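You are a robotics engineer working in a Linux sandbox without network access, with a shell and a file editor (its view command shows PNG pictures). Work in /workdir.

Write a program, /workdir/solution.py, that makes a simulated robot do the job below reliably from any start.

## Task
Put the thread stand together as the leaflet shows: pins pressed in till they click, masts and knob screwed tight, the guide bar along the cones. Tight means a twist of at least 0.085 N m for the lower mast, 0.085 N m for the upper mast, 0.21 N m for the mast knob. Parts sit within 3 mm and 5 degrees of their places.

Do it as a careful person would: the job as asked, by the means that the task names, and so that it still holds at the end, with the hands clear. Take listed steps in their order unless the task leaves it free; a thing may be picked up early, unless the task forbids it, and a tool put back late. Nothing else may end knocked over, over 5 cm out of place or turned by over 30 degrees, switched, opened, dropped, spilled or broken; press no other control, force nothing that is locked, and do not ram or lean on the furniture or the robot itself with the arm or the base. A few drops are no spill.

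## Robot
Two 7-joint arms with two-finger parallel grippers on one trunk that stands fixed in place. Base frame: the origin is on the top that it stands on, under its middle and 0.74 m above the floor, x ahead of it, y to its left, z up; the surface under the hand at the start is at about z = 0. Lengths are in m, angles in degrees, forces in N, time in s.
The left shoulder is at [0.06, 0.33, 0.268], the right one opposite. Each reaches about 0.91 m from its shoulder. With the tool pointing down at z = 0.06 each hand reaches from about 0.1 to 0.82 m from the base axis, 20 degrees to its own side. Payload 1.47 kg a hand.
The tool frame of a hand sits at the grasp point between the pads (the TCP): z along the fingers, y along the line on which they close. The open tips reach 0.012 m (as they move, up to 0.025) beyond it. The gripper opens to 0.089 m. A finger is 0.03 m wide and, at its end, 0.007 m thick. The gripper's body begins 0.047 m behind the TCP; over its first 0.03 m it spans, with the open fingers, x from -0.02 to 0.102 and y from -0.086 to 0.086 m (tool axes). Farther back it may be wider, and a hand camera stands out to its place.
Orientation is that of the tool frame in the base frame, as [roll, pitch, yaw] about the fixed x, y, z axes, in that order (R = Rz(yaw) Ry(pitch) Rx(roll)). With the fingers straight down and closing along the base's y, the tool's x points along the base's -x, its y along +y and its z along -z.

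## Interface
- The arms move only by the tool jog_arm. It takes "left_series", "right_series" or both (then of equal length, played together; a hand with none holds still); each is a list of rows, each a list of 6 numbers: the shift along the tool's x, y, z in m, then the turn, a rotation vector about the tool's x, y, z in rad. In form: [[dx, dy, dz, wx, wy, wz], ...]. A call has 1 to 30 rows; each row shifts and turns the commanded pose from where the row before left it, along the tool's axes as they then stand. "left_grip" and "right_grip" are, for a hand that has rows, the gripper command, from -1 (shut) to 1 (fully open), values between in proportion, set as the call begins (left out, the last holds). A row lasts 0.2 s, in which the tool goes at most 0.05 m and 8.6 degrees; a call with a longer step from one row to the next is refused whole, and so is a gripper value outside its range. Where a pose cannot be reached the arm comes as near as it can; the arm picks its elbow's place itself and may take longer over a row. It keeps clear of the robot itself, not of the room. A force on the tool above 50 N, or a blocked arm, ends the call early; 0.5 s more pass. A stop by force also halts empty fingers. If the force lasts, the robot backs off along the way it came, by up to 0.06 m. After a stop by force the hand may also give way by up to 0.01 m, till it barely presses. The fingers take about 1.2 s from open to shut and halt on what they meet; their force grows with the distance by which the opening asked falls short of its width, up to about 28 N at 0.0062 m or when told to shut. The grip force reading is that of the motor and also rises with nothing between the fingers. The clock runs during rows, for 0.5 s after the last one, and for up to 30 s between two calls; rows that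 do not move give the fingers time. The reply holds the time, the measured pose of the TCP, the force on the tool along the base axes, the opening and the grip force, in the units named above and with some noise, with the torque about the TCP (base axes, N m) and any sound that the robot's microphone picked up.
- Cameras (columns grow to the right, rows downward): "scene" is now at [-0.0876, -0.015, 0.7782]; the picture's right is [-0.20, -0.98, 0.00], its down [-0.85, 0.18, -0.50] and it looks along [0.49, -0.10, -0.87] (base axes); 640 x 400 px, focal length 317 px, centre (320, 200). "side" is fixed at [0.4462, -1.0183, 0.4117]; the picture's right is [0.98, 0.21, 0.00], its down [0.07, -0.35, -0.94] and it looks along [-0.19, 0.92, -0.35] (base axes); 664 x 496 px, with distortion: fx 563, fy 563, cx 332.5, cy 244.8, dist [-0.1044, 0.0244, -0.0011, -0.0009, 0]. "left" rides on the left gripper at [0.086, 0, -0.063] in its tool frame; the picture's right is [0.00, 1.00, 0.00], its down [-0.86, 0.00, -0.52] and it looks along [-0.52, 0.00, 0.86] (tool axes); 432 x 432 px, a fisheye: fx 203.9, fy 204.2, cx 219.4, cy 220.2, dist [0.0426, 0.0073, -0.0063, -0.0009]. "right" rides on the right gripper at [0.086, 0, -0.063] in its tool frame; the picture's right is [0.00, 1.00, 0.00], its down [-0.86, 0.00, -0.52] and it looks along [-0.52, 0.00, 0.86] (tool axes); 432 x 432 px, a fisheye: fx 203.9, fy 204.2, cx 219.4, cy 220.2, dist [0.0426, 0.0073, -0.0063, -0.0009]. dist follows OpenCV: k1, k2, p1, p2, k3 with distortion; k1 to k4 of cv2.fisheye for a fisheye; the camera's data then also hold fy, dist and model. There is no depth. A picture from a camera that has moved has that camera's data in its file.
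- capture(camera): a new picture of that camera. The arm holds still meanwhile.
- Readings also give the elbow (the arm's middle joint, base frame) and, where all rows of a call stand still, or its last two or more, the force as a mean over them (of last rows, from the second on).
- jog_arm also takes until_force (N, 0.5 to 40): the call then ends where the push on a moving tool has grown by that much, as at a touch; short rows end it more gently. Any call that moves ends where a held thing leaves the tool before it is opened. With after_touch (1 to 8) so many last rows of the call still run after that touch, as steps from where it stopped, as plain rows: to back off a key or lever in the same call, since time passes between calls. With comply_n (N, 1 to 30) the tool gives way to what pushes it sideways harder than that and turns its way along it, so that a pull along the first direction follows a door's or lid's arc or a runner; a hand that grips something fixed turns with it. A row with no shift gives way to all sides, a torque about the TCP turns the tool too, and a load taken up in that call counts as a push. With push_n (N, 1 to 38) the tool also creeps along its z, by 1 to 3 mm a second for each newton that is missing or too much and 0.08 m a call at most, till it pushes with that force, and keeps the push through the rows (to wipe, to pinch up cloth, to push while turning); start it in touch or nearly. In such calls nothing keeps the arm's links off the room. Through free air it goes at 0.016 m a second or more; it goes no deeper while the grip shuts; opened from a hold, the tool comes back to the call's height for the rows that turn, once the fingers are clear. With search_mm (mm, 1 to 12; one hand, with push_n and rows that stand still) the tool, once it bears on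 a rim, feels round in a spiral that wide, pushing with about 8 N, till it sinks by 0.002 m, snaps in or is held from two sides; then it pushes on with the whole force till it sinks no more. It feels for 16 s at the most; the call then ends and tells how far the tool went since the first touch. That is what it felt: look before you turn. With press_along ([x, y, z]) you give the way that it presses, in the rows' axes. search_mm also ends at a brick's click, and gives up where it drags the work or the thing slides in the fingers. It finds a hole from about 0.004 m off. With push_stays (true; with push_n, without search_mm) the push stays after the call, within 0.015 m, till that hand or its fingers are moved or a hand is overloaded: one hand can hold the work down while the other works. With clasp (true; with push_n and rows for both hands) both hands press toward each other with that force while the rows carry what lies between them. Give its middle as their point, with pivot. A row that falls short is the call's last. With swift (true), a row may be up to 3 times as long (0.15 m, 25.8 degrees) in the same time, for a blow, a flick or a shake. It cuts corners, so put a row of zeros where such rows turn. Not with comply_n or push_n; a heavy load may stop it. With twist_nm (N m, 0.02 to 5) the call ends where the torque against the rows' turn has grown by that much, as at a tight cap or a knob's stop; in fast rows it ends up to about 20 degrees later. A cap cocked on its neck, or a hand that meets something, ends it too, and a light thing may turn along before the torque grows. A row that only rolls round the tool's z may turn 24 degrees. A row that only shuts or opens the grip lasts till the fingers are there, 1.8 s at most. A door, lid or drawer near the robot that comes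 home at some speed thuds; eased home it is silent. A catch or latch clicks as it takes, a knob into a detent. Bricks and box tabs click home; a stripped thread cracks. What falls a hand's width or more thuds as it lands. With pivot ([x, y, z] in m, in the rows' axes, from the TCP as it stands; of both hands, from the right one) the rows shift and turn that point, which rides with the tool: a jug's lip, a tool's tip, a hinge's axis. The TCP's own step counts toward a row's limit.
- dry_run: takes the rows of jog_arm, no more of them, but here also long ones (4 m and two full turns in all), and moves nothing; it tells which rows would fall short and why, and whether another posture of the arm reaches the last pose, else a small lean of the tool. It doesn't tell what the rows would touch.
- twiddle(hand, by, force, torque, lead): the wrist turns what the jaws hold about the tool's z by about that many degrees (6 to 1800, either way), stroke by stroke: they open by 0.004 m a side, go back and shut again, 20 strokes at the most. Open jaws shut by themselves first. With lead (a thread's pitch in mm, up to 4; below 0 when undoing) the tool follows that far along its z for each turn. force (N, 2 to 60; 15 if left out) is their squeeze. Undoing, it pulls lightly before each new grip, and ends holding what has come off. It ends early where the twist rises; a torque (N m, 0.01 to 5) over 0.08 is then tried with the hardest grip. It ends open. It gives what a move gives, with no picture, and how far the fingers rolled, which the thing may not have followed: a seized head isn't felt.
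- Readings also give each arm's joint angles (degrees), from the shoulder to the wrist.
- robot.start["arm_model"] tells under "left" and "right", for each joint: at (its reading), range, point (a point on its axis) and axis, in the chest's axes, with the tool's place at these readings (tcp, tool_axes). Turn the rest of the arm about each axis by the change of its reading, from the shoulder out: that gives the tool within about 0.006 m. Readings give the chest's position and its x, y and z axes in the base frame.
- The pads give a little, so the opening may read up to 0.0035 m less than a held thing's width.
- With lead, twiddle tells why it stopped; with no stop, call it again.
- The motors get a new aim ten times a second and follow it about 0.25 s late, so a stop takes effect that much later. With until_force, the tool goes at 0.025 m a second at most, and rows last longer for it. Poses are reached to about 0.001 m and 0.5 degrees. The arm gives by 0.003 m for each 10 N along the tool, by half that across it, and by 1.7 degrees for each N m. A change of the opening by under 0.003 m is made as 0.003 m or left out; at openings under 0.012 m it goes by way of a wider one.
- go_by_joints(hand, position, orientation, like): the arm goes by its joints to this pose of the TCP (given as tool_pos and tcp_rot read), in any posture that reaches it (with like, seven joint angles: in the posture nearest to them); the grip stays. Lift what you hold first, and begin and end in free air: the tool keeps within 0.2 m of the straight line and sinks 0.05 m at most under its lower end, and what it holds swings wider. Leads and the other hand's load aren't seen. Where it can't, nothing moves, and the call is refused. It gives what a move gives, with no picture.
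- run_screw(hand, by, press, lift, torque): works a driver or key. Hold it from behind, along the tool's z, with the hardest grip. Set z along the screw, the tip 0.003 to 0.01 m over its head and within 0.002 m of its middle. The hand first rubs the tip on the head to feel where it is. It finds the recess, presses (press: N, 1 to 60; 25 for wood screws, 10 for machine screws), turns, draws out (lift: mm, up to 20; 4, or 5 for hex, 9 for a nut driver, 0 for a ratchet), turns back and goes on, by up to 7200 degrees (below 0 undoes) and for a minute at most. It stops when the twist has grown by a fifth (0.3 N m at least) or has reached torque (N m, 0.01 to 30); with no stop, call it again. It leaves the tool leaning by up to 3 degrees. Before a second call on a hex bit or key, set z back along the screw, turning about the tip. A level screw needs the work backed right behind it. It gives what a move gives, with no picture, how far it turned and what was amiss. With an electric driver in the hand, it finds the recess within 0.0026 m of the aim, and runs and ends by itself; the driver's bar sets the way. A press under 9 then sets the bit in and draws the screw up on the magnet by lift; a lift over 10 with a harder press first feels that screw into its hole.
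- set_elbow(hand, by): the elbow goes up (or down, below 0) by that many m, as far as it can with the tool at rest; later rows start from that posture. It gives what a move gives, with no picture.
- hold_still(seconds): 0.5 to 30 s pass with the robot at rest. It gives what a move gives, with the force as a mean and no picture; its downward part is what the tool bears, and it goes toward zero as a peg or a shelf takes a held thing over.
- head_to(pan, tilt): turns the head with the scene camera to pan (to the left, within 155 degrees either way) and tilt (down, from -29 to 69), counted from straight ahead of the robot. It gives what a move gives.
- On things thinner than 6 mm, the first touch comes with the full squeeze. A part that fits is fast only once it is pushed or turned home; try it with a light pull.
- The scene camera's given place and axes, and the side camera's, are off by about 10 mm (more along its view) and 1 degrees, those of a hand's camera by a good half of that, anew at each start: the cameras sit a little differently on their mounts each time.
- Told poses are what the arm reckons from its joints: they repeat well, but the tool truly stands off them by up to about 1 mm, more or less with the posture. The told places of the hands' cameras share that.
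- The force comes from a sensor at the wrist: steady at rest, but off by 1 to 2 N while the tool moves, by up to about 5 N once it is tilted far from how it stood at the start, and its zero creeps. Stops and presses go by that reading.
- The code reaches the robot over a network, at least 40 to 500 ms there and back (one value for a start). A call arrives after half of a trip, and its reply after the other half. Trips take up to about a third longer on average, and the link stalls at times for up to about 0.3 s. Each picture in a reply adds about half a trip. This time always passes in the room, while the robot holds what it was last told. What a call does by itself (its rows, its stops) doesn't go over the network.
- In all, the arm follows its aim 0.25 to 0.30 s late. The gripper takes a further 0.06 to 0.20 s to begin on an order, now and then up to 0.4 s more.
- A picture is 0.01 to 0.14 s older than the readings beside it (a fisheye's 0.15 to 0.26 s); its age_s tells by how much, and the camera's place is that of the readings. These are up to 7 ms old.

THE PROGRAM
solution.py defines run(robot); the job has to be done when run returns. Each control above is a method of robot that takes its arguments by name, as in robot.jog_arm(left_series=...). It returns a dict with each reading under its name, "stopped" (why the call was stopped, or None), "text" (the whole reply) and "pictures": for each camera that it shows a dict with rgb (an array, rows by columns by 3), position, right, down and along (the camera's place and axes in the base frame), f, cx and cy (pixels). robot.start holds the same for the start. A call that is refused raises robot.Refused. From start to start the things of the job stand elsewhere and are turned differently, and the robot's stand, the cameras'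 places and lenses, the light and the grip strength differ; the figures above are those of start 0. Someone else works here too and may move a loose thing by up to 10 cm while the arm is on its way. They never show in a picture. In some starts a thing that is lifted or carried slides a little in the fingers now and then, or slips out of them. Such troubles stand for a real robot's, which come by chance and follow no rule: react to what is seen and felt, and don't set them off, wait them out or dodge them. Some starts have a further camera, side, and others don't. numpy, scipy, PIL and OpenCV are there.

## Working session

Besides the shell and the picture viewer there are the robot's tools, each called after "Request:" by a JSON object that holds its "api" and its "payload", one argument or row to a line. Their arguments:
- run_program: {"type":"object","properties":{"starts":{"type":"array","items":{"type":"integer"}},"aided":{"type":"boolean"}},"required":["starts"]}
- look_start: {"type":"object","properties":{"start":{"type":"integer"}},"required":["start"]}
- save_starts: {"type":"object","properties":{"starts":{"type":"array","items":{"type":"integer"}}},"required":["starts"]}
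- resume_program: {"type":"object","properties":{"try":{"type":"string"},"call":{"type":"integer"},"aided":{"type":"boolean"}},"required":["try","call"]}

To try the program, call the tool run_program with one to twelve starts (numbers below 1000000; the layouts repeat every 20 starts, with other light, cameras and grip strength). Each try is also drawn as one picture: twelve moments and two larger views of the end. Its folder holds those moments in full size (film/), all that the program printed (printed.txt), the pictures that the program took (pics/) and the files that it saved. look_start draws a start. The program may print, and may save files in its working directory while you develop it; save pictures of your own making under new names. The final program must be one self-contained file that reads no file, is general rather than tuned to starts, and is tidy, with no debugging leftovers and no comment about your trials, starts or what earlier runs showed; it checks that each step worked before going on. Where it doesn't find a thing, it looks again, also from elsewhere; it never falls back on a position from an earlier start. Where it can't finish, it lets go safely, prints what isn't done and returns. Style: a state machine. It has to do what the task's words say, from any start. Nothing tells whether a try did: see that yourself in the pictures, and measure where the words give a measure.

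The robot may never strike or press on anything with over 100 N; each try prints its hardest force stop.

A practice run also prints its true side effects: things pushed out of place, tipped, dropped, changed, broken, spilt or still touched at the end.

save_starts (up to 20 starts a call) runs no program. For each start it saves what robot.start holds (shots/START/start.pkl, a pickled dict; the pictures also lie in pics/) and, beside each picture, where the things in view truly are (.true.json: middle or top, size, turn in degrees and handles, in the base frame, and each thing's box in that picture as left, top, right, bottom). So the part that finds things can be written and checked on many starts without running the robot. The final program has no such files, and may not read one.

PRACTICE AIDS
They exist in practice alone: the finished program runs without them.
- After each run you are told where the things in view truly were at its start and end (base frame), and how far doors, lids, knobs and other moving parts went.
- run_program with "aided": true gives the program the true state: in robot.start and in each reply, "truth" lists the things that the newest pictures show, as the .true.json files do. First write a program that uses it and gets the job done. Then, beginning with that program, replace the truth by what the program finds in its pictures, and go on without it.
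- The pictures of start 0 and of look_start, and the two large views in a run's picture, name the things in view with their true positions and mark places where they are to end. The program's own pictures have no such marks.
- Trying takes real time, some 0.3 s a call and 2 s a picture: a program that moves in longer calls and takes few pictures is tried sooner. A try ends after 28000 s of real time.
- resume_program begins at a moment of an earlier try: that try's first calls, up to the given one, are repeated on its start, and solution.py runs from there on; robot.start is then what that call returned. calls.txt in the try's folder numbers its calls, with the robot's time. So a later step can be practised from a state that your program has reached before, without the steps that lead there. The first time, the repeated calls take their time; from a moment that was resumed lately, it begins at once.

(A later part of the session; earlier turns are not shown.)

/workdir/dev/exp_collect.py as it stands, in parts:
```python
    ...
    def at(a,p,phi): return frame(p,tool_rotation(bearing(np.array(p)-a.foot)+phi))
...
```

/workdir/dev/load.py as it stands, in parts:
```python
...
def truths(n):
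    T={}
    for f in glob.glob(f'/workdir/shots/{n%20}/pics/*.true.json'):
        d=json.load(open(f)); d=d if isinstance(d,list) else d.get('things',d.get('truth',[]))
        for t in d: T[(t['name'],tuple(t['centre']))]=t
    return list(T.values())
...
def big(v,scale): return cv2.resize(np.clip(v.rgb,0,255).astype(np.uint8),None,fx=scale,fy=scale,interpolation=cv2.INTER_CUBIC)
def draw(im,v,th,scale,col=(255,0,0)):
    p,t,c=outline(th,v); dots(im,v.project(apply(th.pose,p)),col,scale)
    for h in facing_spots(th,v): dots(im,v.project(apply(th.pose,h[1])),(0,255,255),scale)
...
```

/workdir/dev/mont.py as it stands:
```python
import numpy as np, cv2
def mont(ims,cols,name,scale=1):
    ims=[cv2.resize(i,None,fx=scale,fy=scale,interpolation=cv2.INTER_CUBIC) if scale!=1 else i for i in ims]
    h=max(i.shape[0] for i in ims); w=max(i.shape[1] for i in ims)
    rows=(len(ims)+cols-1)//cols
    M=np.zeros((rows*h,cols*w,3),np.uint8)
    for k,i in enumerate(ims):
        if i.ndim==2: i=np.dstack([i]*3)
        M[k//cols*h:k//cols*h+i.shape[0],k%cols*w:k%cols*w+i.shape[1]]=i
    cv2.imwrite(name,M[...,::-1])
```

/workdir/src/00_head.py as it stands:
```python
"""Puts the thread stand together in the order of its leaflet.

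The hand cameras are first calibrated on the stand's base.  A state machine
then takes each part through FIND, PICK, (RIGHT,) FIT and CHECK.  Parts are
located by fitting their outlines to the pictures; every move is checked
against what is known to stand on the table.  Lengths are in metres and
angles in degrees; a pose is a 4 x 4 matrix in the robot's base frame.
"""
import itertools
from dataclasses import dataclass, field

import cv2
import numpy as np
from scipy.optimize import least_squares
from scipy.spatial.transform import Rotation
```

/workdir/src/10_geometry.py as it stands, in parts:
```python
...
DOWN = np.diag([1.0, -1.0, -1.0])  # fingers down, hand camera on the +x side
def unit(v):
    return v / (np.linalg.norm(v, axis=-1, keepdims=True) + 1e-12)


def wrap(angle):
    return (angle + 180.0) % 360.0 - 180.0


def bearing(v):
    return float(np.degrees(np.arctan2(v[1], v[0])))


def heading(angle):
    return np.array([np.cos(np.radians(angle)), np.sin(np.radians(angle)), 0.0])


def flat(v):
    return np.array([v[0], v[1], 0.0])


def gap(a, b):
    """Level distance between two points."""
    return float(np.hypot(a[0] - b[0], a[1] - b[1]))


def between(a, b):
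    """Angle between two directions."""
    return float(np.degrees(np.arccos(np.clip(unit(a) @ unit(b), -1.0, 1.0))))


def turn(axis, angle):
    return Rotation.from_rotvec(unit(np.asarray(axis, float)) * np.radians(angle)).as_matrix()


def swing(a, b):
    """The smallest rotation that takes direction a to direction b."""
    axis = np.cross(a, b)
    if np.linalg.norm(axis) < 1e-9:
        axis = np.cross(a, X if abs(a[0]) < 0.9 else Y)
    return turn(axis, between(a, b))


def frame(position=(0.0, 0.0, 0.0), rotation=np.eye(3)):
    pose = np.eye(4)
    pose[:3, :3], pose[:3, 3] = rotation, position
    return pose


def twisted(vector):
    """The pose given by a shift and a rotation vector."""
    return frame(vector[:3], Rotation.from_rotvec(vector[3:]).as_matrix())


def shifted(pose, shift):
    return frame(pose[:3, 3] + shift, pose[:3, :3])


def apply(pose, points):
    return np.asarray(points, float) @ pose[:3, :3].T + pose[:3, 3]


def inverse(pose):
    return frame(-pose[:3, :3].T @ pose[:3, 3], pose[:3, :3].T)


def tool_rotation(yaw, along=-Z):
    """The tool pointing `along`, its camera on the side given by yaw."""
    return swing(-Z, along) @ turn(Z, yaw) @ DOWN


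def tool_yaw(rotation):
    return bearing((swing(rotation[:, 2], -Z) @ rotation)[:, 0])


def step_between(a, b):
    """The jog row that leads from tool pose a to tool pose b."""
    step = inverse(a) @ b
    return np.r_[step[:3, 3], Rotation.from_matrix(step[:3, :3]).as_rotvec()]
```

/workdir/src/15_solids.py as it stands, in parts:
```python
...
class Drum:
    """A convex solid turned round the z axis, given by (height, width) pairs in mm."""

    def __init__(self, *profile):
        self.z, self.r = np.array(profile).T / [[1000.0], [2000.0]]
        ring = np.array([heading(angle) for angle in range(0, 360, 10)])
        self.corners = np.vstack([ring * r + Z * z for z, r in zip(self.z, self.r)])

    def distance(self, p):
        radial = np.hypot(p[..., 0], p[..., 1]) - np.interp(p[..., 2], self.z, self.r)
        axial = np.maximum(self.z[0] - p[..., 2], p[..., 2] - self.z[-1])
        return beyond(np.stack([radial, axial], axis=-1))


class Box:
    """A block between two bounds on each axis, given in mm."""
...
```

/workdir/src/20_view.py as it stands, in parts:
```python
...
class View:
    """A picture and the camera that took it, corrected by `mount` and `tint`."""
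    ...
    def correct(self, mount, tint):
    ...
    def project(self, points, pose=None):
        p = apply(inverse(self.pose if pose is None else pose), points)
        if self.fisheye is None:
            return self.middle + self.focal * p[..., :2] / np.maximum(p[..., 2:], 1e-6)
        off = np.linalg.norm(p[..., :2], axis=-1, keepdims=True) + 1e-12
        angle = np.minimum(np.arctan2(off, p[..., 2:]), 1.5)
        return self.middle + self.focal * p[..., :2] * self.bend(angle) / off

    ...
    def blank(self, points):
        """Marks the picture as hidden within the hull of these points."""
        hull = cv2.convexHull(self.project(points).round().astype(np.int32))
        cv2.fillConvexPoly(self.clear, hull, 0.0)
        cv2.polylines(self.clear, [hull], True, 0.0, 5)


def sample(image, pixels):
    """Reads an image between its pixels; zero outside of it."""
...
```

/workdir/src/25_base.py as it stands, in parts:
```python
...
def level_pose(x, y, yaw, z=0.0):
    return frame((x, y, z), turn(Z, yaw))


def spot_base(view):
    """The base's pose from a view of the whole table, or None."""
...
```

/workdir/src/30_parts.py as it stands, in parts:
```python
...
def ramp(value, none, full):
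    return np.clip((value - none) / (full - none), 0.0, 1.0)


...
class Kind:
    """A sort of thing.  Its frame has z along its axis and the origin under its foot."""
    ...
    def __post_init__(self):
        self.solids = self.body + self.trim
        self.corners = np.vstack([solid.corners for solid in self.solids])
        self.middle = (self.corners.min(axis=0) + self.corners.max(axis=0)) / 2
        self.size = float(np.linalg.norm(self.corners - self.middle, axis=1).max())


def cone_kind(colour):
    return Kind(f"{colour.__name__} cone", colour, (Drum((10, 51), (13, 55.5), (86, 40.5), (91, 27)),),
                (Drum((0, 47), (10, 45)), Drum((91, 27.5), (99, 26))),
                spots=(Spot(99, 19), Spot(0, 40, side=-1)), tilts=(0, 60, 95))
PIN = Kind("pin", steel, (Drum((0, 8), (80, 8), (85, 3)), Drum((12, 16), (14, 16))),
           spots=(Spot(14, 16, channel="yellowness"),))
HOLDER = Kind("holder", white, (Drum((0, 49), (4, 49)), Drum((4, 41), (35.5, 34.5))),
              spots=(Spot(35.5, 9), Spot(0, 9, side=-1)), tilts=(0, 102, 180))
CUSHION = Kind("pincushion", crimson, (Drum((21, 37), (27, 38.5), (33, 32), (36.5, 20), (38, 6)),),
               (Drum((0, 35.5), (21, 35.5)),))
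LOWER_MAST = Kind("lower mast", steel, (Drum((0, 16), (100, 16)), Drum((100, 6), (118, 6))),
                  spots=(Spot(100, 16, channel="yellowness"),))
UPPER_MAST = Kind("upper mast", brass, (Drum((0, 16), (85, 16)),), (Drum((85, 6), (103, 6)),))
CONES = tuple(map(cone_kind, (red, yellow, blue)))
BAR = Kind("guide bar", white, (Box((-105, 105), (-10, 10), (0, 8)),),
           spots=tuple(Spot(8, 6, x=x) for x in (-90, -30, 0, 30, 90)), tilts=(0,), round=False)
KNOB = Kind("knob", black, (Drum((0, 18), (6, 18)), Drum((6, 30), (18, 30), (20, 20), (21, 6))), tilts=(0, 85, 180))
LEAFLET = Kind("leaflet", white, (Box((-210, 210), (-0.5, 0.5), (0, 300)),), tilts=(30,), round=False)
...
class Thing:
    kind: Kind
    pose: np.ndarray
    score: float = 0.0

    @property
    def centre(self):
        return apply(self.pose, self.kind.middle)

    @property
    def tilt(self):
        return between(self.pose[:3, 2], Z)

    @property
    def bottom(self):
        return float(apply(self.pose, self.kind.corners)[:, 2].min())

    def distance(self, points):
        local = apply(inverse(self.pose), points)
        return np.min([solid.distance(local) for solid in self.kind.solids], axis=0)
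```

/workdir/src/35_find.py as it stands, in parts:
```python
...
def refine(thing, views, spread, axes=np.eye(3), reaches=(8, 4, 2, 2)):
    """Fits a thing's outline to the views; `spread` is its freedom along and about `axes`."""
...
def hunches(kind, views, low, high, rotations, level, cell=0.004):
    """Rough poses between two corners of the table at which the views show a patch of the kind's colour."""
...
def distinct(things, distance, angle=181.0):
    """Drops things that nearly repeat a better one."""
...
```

```bash
cd /workdir && cat > src/40_arm.py <<'E'
# ---------------------------------------------------------------- the arms

OPEN = 0.089
STILL = np.zeros(6)
HOUSING = (Box((-22, 22), (-50, 50), (-80, -47)), Box((-32, 32), (-54, 54), (-115, -80)),
           Box((-39, 39), (-50, 50), (-180, -115)), Box((-55, 55), (-55, 55), (-260, -180)),
           Box((72, 112), (-16, 16), (-100, -58)), Box((36, 80), (-7, 7), (-130, -90)))


class Setback(Exception):
    """Something did not go as planned."""


def tip_reach(opening):
    """How far the finger tips lie beyond the TCP."""
    return float(np.sqrt(0.055 ** 2 - (opening / 2 - 0.009) ** 2) - 0.030)


def fingers(opening):
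    half, tip = opening * 500, tip_reach(opening) * 1000
    return [Box(x, (side * (half + inner), side * (half + outer)), (tip - back, tip - front))
            for side in (-1, 1) for x, inner, outer, front, back in
            (((-16, 16), 0, 7, 0, 18), ((-16, 16), 0, 14, 18, 37), ((-16, 16), 5, 34, 37, 66), ((-8, 8), 10, 41, 66, 100))]


@cache
def hull_points(opening_mm):
    """Points all over the gripper and the wrist, in the tool frame."""
    return np.vstack([box.skin(0.009) for box in fingers(opening_mm / 1000)]
                     + [box.skin(step) for box, step in zip(HOUSING, (0.011, 0.02, 0.03, 0.04, 0.016, 0.02))])


def gripper_points(opening):
    return hull_points(round(opening * 1000))


class Arm:
    """One arm with its gripper and hand camera."""

    def __init__(self, robot, name, readings):
        self.robot, self.name, self.readings = robot, name, readings
        model = robot.start["arm_model"][name]
        self.foot = flat(model["point"][0])
        self.sense = np.sign(model["axis"][6][2])
        self.side = np.sign(self.foot[1])
        self.mount, self.tint, self.base = np.eye(4), 1.0, None

    def reading(self, key):
        return self.readings[f"{self.name}_{key}"]

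    @property
    def pose(self):
        return frame(self.reading("tool_pos"), Rotation.from_euler("xyz", self.reading("tcp_rot"), True).as_matrix())

    @property
    def opening(self):
        return float(np.clip(self.reading("grip_width"), 0.0, OPEN))

    def facing(self, position, roll):
        """A pose with the fingers down and the camera turned by `roll` from pointing away from the arm's foot."""
        return frame(position, tool_rotation(bearing(position - self.foot) + roll))

    def roll(self, pose):
        return wrap(tool_yaw(pose[:3, :3]) - bearing(pose[:3, 3] - self.foot))

    def route(self, goals, shift=0.04, angle=7.5):
        """Poses from here through the goals that go round the arm's foot and never wind the wrist past its stop."""
        poses = [self.pose]
        wrist = self.sense * self.reading("joint angles")[6]
        roll = wrist + wrap(self.roll(poses[0]) - wrist)
        for goal in goals:
            start = poses[-1]
            a, b = start[:3, 3] - self.foot, goal[:3, 3] - self.foot
            change = self.roll(goal) - roll
            if abs(wrap(change)) < 30:
                change = wrap(change)
            yaw, turned = bearing(a) + roll, change + wrap(bearing(b) - bearing(a))
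            least = min(0.24, gap(a, 0 * Z), gap(b, 0 * Z))
            count = max(1.0, np.linalg.norm(b - a) / shift, np.hypot(turned, between(start[:3, 2], goal[:3, 2])) / angle)
            for t in np.linspace(0, 1, int(np.ceil(count)) + 1)[1:]:
                p = a + t * (b - a)
                p[:2] *= max(1.0, least / gap(p, 0 * Z))
                along = unit(start[:3, 2] + t * (goal[:3, 2] - start[:3, 2]))
                poses.append(frame(self.foot + p, tool_rotation(yaw + t * turned, along)))
            roll += change
        return poses

    def reaches(self, goals):
        for coarseness in (1, 2, 4):
            poses = self.route(goals, 0.08 * coarseness, 25 * coarseness)
            if len(poses) <= 31:
                break
        rows = [step_between(a, b).tolist() for a, b in zip(poses, poses[1:])]
        try:
            return "fall short" not in self.robot.dry_run(**{f"{self.name}_series": rows})["text"]
        except self.robot.Refused:
            return False

    def jog(self, rows, opening=None, **options):
        options[f"{self.name}_series"] = [row.tolist() for row in rows]
        if opening is not None:
            options[f"{self.name}_grip"] = float(np.clip(2 * opening / OPEN - 1, -1, 1))
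        reply = self.robot.jog_arm(**options)
        self.readings.update(reply)
        if reply["stopped"]:
            raise Setback(reply["stopped"])
        return reply

    def move(self, *goals, opening=None, rest=0):
        """Goes through the goals, then stands still for `rest` rows."""
        for _ in range(3):
            poses, rows = self.route(goals), []
            for a, b in zip(poses, poses[1:]):
                parts = int(np.linalg.norm(b[:3, 3] - a[:3, 3]) / 0.049)
                for left in range(parts + 1, 0, -1):
                    rows.append(step_between(a, b) / left)
                    a = a @ twisted(rows[-1])
            rows += [STILL] * rest
            for first in range(0, len(rows), 30):
                self.jog(rows[first:first + 30], opening)
                opening = None
            miss, goals = step_between(self.pose, goals[-1]), goals[-1:]
            if np.linalg.norm(miss[:3]) > 0.02 or np.linalg.norm(miss[3:]) > 0.1:
                break
            if np.linalg.norm(miss[:3]) < 0.002 and np.linalg.norm(miss[3:]) < 0.02:
                return
        raise Setback(f"the {self.name} arm fell short")

    def feel(self, goal, force):
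        """Creeps to the goal unless it meets something; returns the distance left."""
        whole = step_between(self.pose, goal)
        length = max(float(np.linalg.norm(whole[:3])), 1e-4)
        marks = np.r_[np.arange(0, length - 0.014, max(0.005, length / 20)), np.arange(max(0, length - 0.012), length, 0.002), length]
        start = self.pose
        poses = [start @ twisted(whole * mark / length) for mark in marks]
        self.jog([step_between(a, b) for a, b in zip(poses, poses[1:])], until_force=force)
        return float(np.linalg.norm(step_between(self.pose, goal)[:3]))

    def seek(self, radius_mm, force):
        """Feels round for the hole under what it holds and pushes that down."""
        return self.jog([STILL] * 5, search_mm=radius_mm, push_n=force, press_along=(-Z @ self.pose[:3, :3]).tolist())

    def grip(self, opening):
        self.jog([STILL], opening)

    def look(self):
        view = View(self.robot.capture(camera=self.name)["pictures"][self.name], self.mount, self.tint)
        for box in fingers(self.opening) + [HOUSING[0], Box((-22, 22), (-70, 70), (-80, -50))]:
            view.blank(apply(self.pose, box.skin(0.02)))
        return view
E
cat > src/45_plan.py <<'E'
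# ---------------------------------------------------------------- planning grasps

STAND = Kind("base", None, (BASE, Drum((20, 7), (33, 7), at=STUD), Drum((20, 44), (28, 44), at=RING)))
COLUMN = Kind("column", None, (Drum((0, 130), (20, 130)), Drum((20, 105), (300, 105))))
POST = Kind("head post", None, (Drum((0, 100), (700, 100)),))
EASEL = Kind("leaflet", None, (Box((-210, 210), (-120, 0), (0, 306)),))
UNSEEN = Kind("what has not been seen yet", None, (Box((-1000, 1000), (-1000, 1000), (0, 270)),))
RACK = Kind("pin rack", None, (Box((-35, 35), (-16, 16), (-10, 12)),))
RESTS = Kind("bar rests", None, (Box((-64, -52), (-21, 21), (-10, 0)), Box((52, 64), (-21, 21), (-10, 0))))
LEAFLET_GIVE = 0.006  # the leaflet slides away from a finger that grazes it


def clearance(points, obstacles, most=0.05):
    """The least distance of the points from the obstacles, if under `most`."""
    least = most
    for thing in obstacles:
        near = points[np.sum((points - thing.centre) ** 2, axis=1) < (thing.kind.size + least) ** 2]
        if len(near):
            least = min(least, float(thing.distance(near).min()) + LEAFLET_GIVE * (thing.kind is EASEL))
    return least


@dataclass(eq=False)
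class Step:
    """One step of the leaflet.  Heights are those of the part's foot over the table."""
    name: str
    kind: Kind
    place: np.ndarray  # in the base's frame
    meets: float  # where the part first meets what takes it
    rests: float  # where it rests once it is put on
    home: float  # where it ends, after pressing or screwing
    grips: tuple  # (x, z) in mm: points of the part for the middle of the pads
    torque: float = 0.0
    part: Thing = None
    done: bool = False

    @property
    def needs_force(self):
        return self.home < self.rests

    def seat(self, base, height):
        return base @ frame(flat(self.place) + Z * height)


def leaflet_steps():
    sides = ("left", "middle", "right")
    return ([Step(f"{side} pin", PIN, hole, 0.020, 0.018, 0.008, ((0, 37),)) for side, hole in zip(sides, HOLES)]
            + [Step(f"{side} holder", HOLDER, hole, 0.093, 0.022, 0.022, ((0, 27), (0, 33))) for side, hole in zip(sides, HOLES)]
            + [Step("pincushion", CUSHION, RING, 0.028, 0.020, 0.020, ((0, 31), (0, 25))),
               Step("lower mast", LOWER_MAST, STUD, 0.033, 0.024, 0.020, ((0, 72), (0, 86)), torque=0.2)]
            + [Step(kind.name, kind, hole, 0.093, 0.026, 0.026, ((0, 58), (0, 72))) for kind, hole in zip(CONES, HOLES)]
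            + [Step("upper mast", UPPER_MAST, STUD, 0.138, 0.125, 0.120, ((0, 58), (0, 70)), torque=0.2),
               Step("guide bar", BAR, STUD, 0.223, 0.205, 0.205, ((0, 11), (28, 11), (-28, 11), (86, 11), (-86, 11))),
               Step("knob", KNOB, STUD, 0.223, 0.219, 0.213, ((0, 21), (0, 12)), torque=0.27)])


@dataclass
class Grasp:
    """A way to hold a part."""
    pose: np.ndarray  # of the tool at the part
    hold: np.ndarray  # of the part in the tool frame
    width: float
    opening: float
    backoff: float  # along the tool, from where the finger tips are well clear of the part
    cost: float

    @property
    def lean(self):
        return between(self.hold[:3, 2], -Z)

    def before(self, pose):
        return pose @ frame(-Z * self.backoff)


def grasp_at(part, rotation, point):
    """The deepest grasp with the tool turned so and its pads aimed at a point of the part, or None."""
    kind = part.kind
    aim = apply(part.pose, point)
    local = (apply(part.pose, kind.skin) - aim) @ rotation
    lane = local[np.abs(local[:, 0]) < 0.016]
    width = 2 * np.abs(lane[np.abs(lane[:, 2]) < 0.017, 1]).max()
    opening = min(OPEN, width + 0.018)
    floor = max(part.bottom, 0.0) - 0.009 * (kind is BAR and part.bottom > 0.014) + 0.0015
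    pads = np.vstack([box.corners for size in (width, opening) for box in fingers(size)])
    position = aim - rotation[:, 2] * (tip_reach(width) - 0.018)
    sunk = floor - (position + pads @ rotation.T)[:, 2].min()
    pose = frame(position - rotation[:, 2] * max(0.0, sunk) / -rotation[2, 2], rotation)
    hold = inverse(pose) @ part.pose
    local = apply(hold, kind.skin)
    lane = local[np.abs(local[:, 0]) < 0.016]
    between_pads = lane[np.abs(lane[:, 2] - tip_reach(width) + 0.019) < 0.018]
    if not len(between_pads) or np.abs(between_pads[:, 1]).max() < 0.45 * width - 0.002:
        return None
    width = 2 * np.abs(between_pads[:, 1]).max()
    bearing_points = between_pads[np.abs(between_pads[:, 1]) > width / 2 - 0.0015]
    bite = min(tip_reach(width) - bearing_points[:, 2].min(), 0.018)
    hand = gripper_points(width + 0.004)
    if part.distance(apply(pose, hand)).min() < 0.001 or apply(pose, hand[hand[:, 2] < -0.04])[:, 2].min() < 0.014:
        return None
    backoff = tip_reach(opening) - lane[:, 2].min() + 0.03
    return Grasp(pose, hold, width, opening, backoff, 1.5 * (1 - bite / 0.018) ** 2 + 30 * abs(point[0]))


def grasps(step, part, upright_only):
    """Ways to take the part, with the jaws closing across its axis and the tool leaning along it."""
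    leans = (0,) if upright_only else (0, 20, -20, 35, -35, 50, -50, 62, -62, 90, -90)
    turns = range(0, 360, 15 if part.kind.round else 180)
    level = swing(part.pose[:3, 2], Z)
    spin = turn(Z, bearing(part.pose[:3, 2]) - bearing(level @ part.pose[:3, 0])) if part.tilt > 30 else np.eye(3)
    for lean, about, (rank, (x, z)) in itertools.product(leans, turns, enumerate(step.grips)):
        rotation = part.pose[:3, :3] @ spin @ turn(Z, about) @ turn(Y, lean) @ DOWN
        slant = between(rotation[:, 2], -Z)
        grasp = grasp_at(part, rotation, np.array([x, 0, z]) / 1000) if slant < 66 else None
        if grasp:
            grasp.cost += (slant / 45) ** 2 + (lean / 45) ** 2 + 0.3 * (lean != 0) + 0.1 * rank
            grasp.cost += 3.0 * (step.needs_force and lean != 0) + 6 * abs(rotation[2, 1]) * (part.tilt > 30)
            yield grasp


def crowding(grasp, pose, obstacles, carried=None):
    """The cost of bringing the tool to a pose along its axis; infinite if it would touch something."""
    hand = gripper_points(grasp.opening)
    sweep = np.vstack([hand - Z * back for back in np.linspace(0, grasp.backoff, 4)])
    sweep = np.vstack([apply(pose, sweep), apply(shifted(pose, 0.04 * Z), hand), apply(shifted(pose, 0.08 * Z), hand)])
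    room = clearance(sweep, obstacles, 0.014)
    low = apply(pose, hand[hand[:, 2] < -0.04])[:, 2].min() < 0.014
    return np.inf if room < 0.001 or low else 3.0 * (1 - room / 0.014) ** 2


def strain(arm, pose):
    """How awkward a pose is for an arm."""
    wrist = apply(pose, -0.25 * Z)
    near, far = gap(wrist, arm.foot), gap(pose[:3, 3], arm.foot)
    inward = max(0.0, (near - far) / 0.25) * ramp(near, 0.45, 0.7)
    return ((max(0.0, abs(arm.roll(pose)) - 70) / 55) ** 2 + (max(0.0, 0.24 - near) / 0.05) ** 2
            + (max(0.0, near - 0.45) / 0.2) ** 2 + (max(0.0, 0.2 - far) / 0.06) ** 2 + 3 * inward)
E
python3 - <<'E'
s=open('/workdir/src/15_solids.py').read()
s=s.replace('''    def __init__(self, *profile):
        self.z, self.r = np.array(profile).T / [[1000.0], [2000.0]]
        ring = np.array([heading(angle) for angle in range(0, 360, 10)])
        self.corners = np.vstack([ring * r + Z * z for z, r in zip(self.z, self.r)])

    def distance(self, p):
        radial = np.hypot(p[..., 0], p[..., 1])''','''    RING = np.array([heading(angle) for angle in range(0, 360, 10)])

    def __init__(self, *profile, at=(0.0, 0.0)):
        self.z, self.r = np.array(profile).T / [[1000.0], [2000.0]]
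        self.at = flat(at)
        self.corners = self.rings(self.z)

    def rings(self, heights):
        return np.vstack([self.at + self.RING * np.interp(z, self.z, self.r) + Z * z for z in heights])

    def skin(self, step):
        """Points all over the side."""
        return self.rings(np.union1d(self.z, np.arange(self.z[0], self.z[-1], step)))

    def distance(self, p):
        radial = np.hypot(p[..., 0] - self.at[0], p[..., 1] - self.at[1])''').replace("round the z axis","round an upright axis")
open('/workdir/src/15_solids.py','w').write(s)
s=open('/workdir/src/30_parts.py').read()
s=s.replace('''        self.size = float(np.linalg.norm(self.corners - self.middle, axis=1).max())
''','''        self.size = float(np.linalg.norm(self.corners - self.middle, axis=1).max())

    @cached_property
    def skin(self):
        return np.vstack([solid.skin(0.003) for solid in self.solids])
''').replace('''    score: float = 0.0
''','''    score: float = 0.0
    views: tuple = ()  # those it was found in
''')
open('/workdir/src/30_parts.py','w').write(s)
s=open('/workdir/src/00_head.py').read()
s=s.replace("from dataclasses import dataclass, field\n","from dataclasses import dataclass\nfrom enum import Enum, auto\nfrom functools import cache, cached_property\n")
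open('/workdir/src/00_head.py','w').write(s)
E
python3 --version
cat > /tmp/t12.py <<'E'
exec(open('/workdir/dev/load.py').read())
ims=[]
for n in range(20):
    s=pickle.load(open(f'shots/{n}/start.pkl','rb')); v=View(s['pictures']['scene']); B=spot_base(v); t0=time.time()
    face=apply(B,Box((-90,90),(-45,45),(20,20)).skin(.01)); c=sample(v.raw,v.project(face)); v.correct(np.eye(4),BASE_COLOUR/np.median(c/c[:,1:2],axis=0))
    c=apply(B,-.28*Y); y0=bearing(B[:3,0])
    H=hunches(LEAFLET,[v],c-.3,c+.3,[turn(Z,y0+d)@turn(X,30) for d in range(-20,21,5)],0,.008)
    F=sorted([refine(h,[v],[.02,.02,0,0,0,4],reaches=(12,8,6,6)) for h in distinct(H,.02)[:4]],key=lambda f:-f.score); f=F[0]
    T=truths(n); b=[t for t in T if 'base' in t['name']][0]; lf=[t for t in T if 'leaflet' in t['name']]
    rel=inverse(B)@f.pose
    print(n,'%.1fs %.2f'%(time.time()-t0,f.score),rel[:2,3]*1000,round(bearing(rel[:3,0])),'true',(apply(inverse(level_pose(*b['centre'][:2],b['yaw']+180)),np.array(lf[0]['centre'])+heading(lf[0]['yaw']+270)*.0965)[:2]*1000,wrap(lf[0]['yaw']-b['yaw'])) if lf else None)
    im=big(v,1); draw(im,v,f,1); u=v.project(f.centre).astype(int); ims.append(np.pad(im,((200,200),(200,200),(0,0)))[u[1]+80:u[1]+320,u[0]+60:u[0]+340])
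mont(ims,7,'pics/m.png')
E
python3 /tmp/t12.py
```

```text
Python 3.13.15
0 0.2s 0.78 [ -30.78 -223.55] 4 true (array([ -26.2 , -215.53]), 3.0)
1 0.2s 0.82 [  -2.16 -210.73] 0 true (array([   0.58, -214.22]), 1.0)
2 0.2s 0.83 [ -57.03 -229.61] 1 true None
3 0.2s 0.87 [ -23.4  -212.58] 7 true None
4 0.2s 0.88 [  31.39 -195.19] -1 true (array([  32.96, -187.39]), -1.0)
5 0.2s 0.83 [   9.69 -213.9 ] -2 true (array([   9.58, -205.3 ]), -2.0)
6 0.2s 0.83 [  14.76 -227.07] 1 true (array([  17.51, -215.02]), 2.0)
7 0.1s 0.86 [ -17.43 -227.44] 0 true None
8 0.1s 0.89 [  24.69 -186.02] -3 true (array([  27.94, -184.44]), -3.0)
9 0.1s 0.64 [  78.66 -186.59] -2 true (array([  75.27, -169.66]), -1.0)
10 0.1s 0.71 [ 123.68 -172.18] 1 true (array([ 120.16, -158.85]), 0.0)
11 0.2s 0.54 [ -99.31 -215.21] 1 true (array([ -14.99, -201.84]), 2.0)
12 0.2s 0.88 [   7.17 -210.32] 0 true (array([  10.23, -213.39]), 0.0)
13 0.2s 0.38 [  63.05 -247.41] 0 true (array([   5.69, -213.  ]), -6.0)
14 0.2s 0.83 [  67.39 -205.96] -1 true (array([  69.64, -200.41]), -1.0)
15 0.2s 0.87 [ -58.96 -189.86] -1 true None
16 0.2s 0.85 [   0.73 -208.21] -3 true (array([   1.07, -204.8 ]), -2.0)
17 0.1s 0.80 [  77.52 -198.06] 3 true (array([  73.63, -189.56]), 2.0)
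18 0.1s 0.84 [  18.42 -219.36] 3 true None
19 0.2s 0.82 [-125.47 -196.9 ] 5 true (array([-127.35, -203.69]), 5.0)
```

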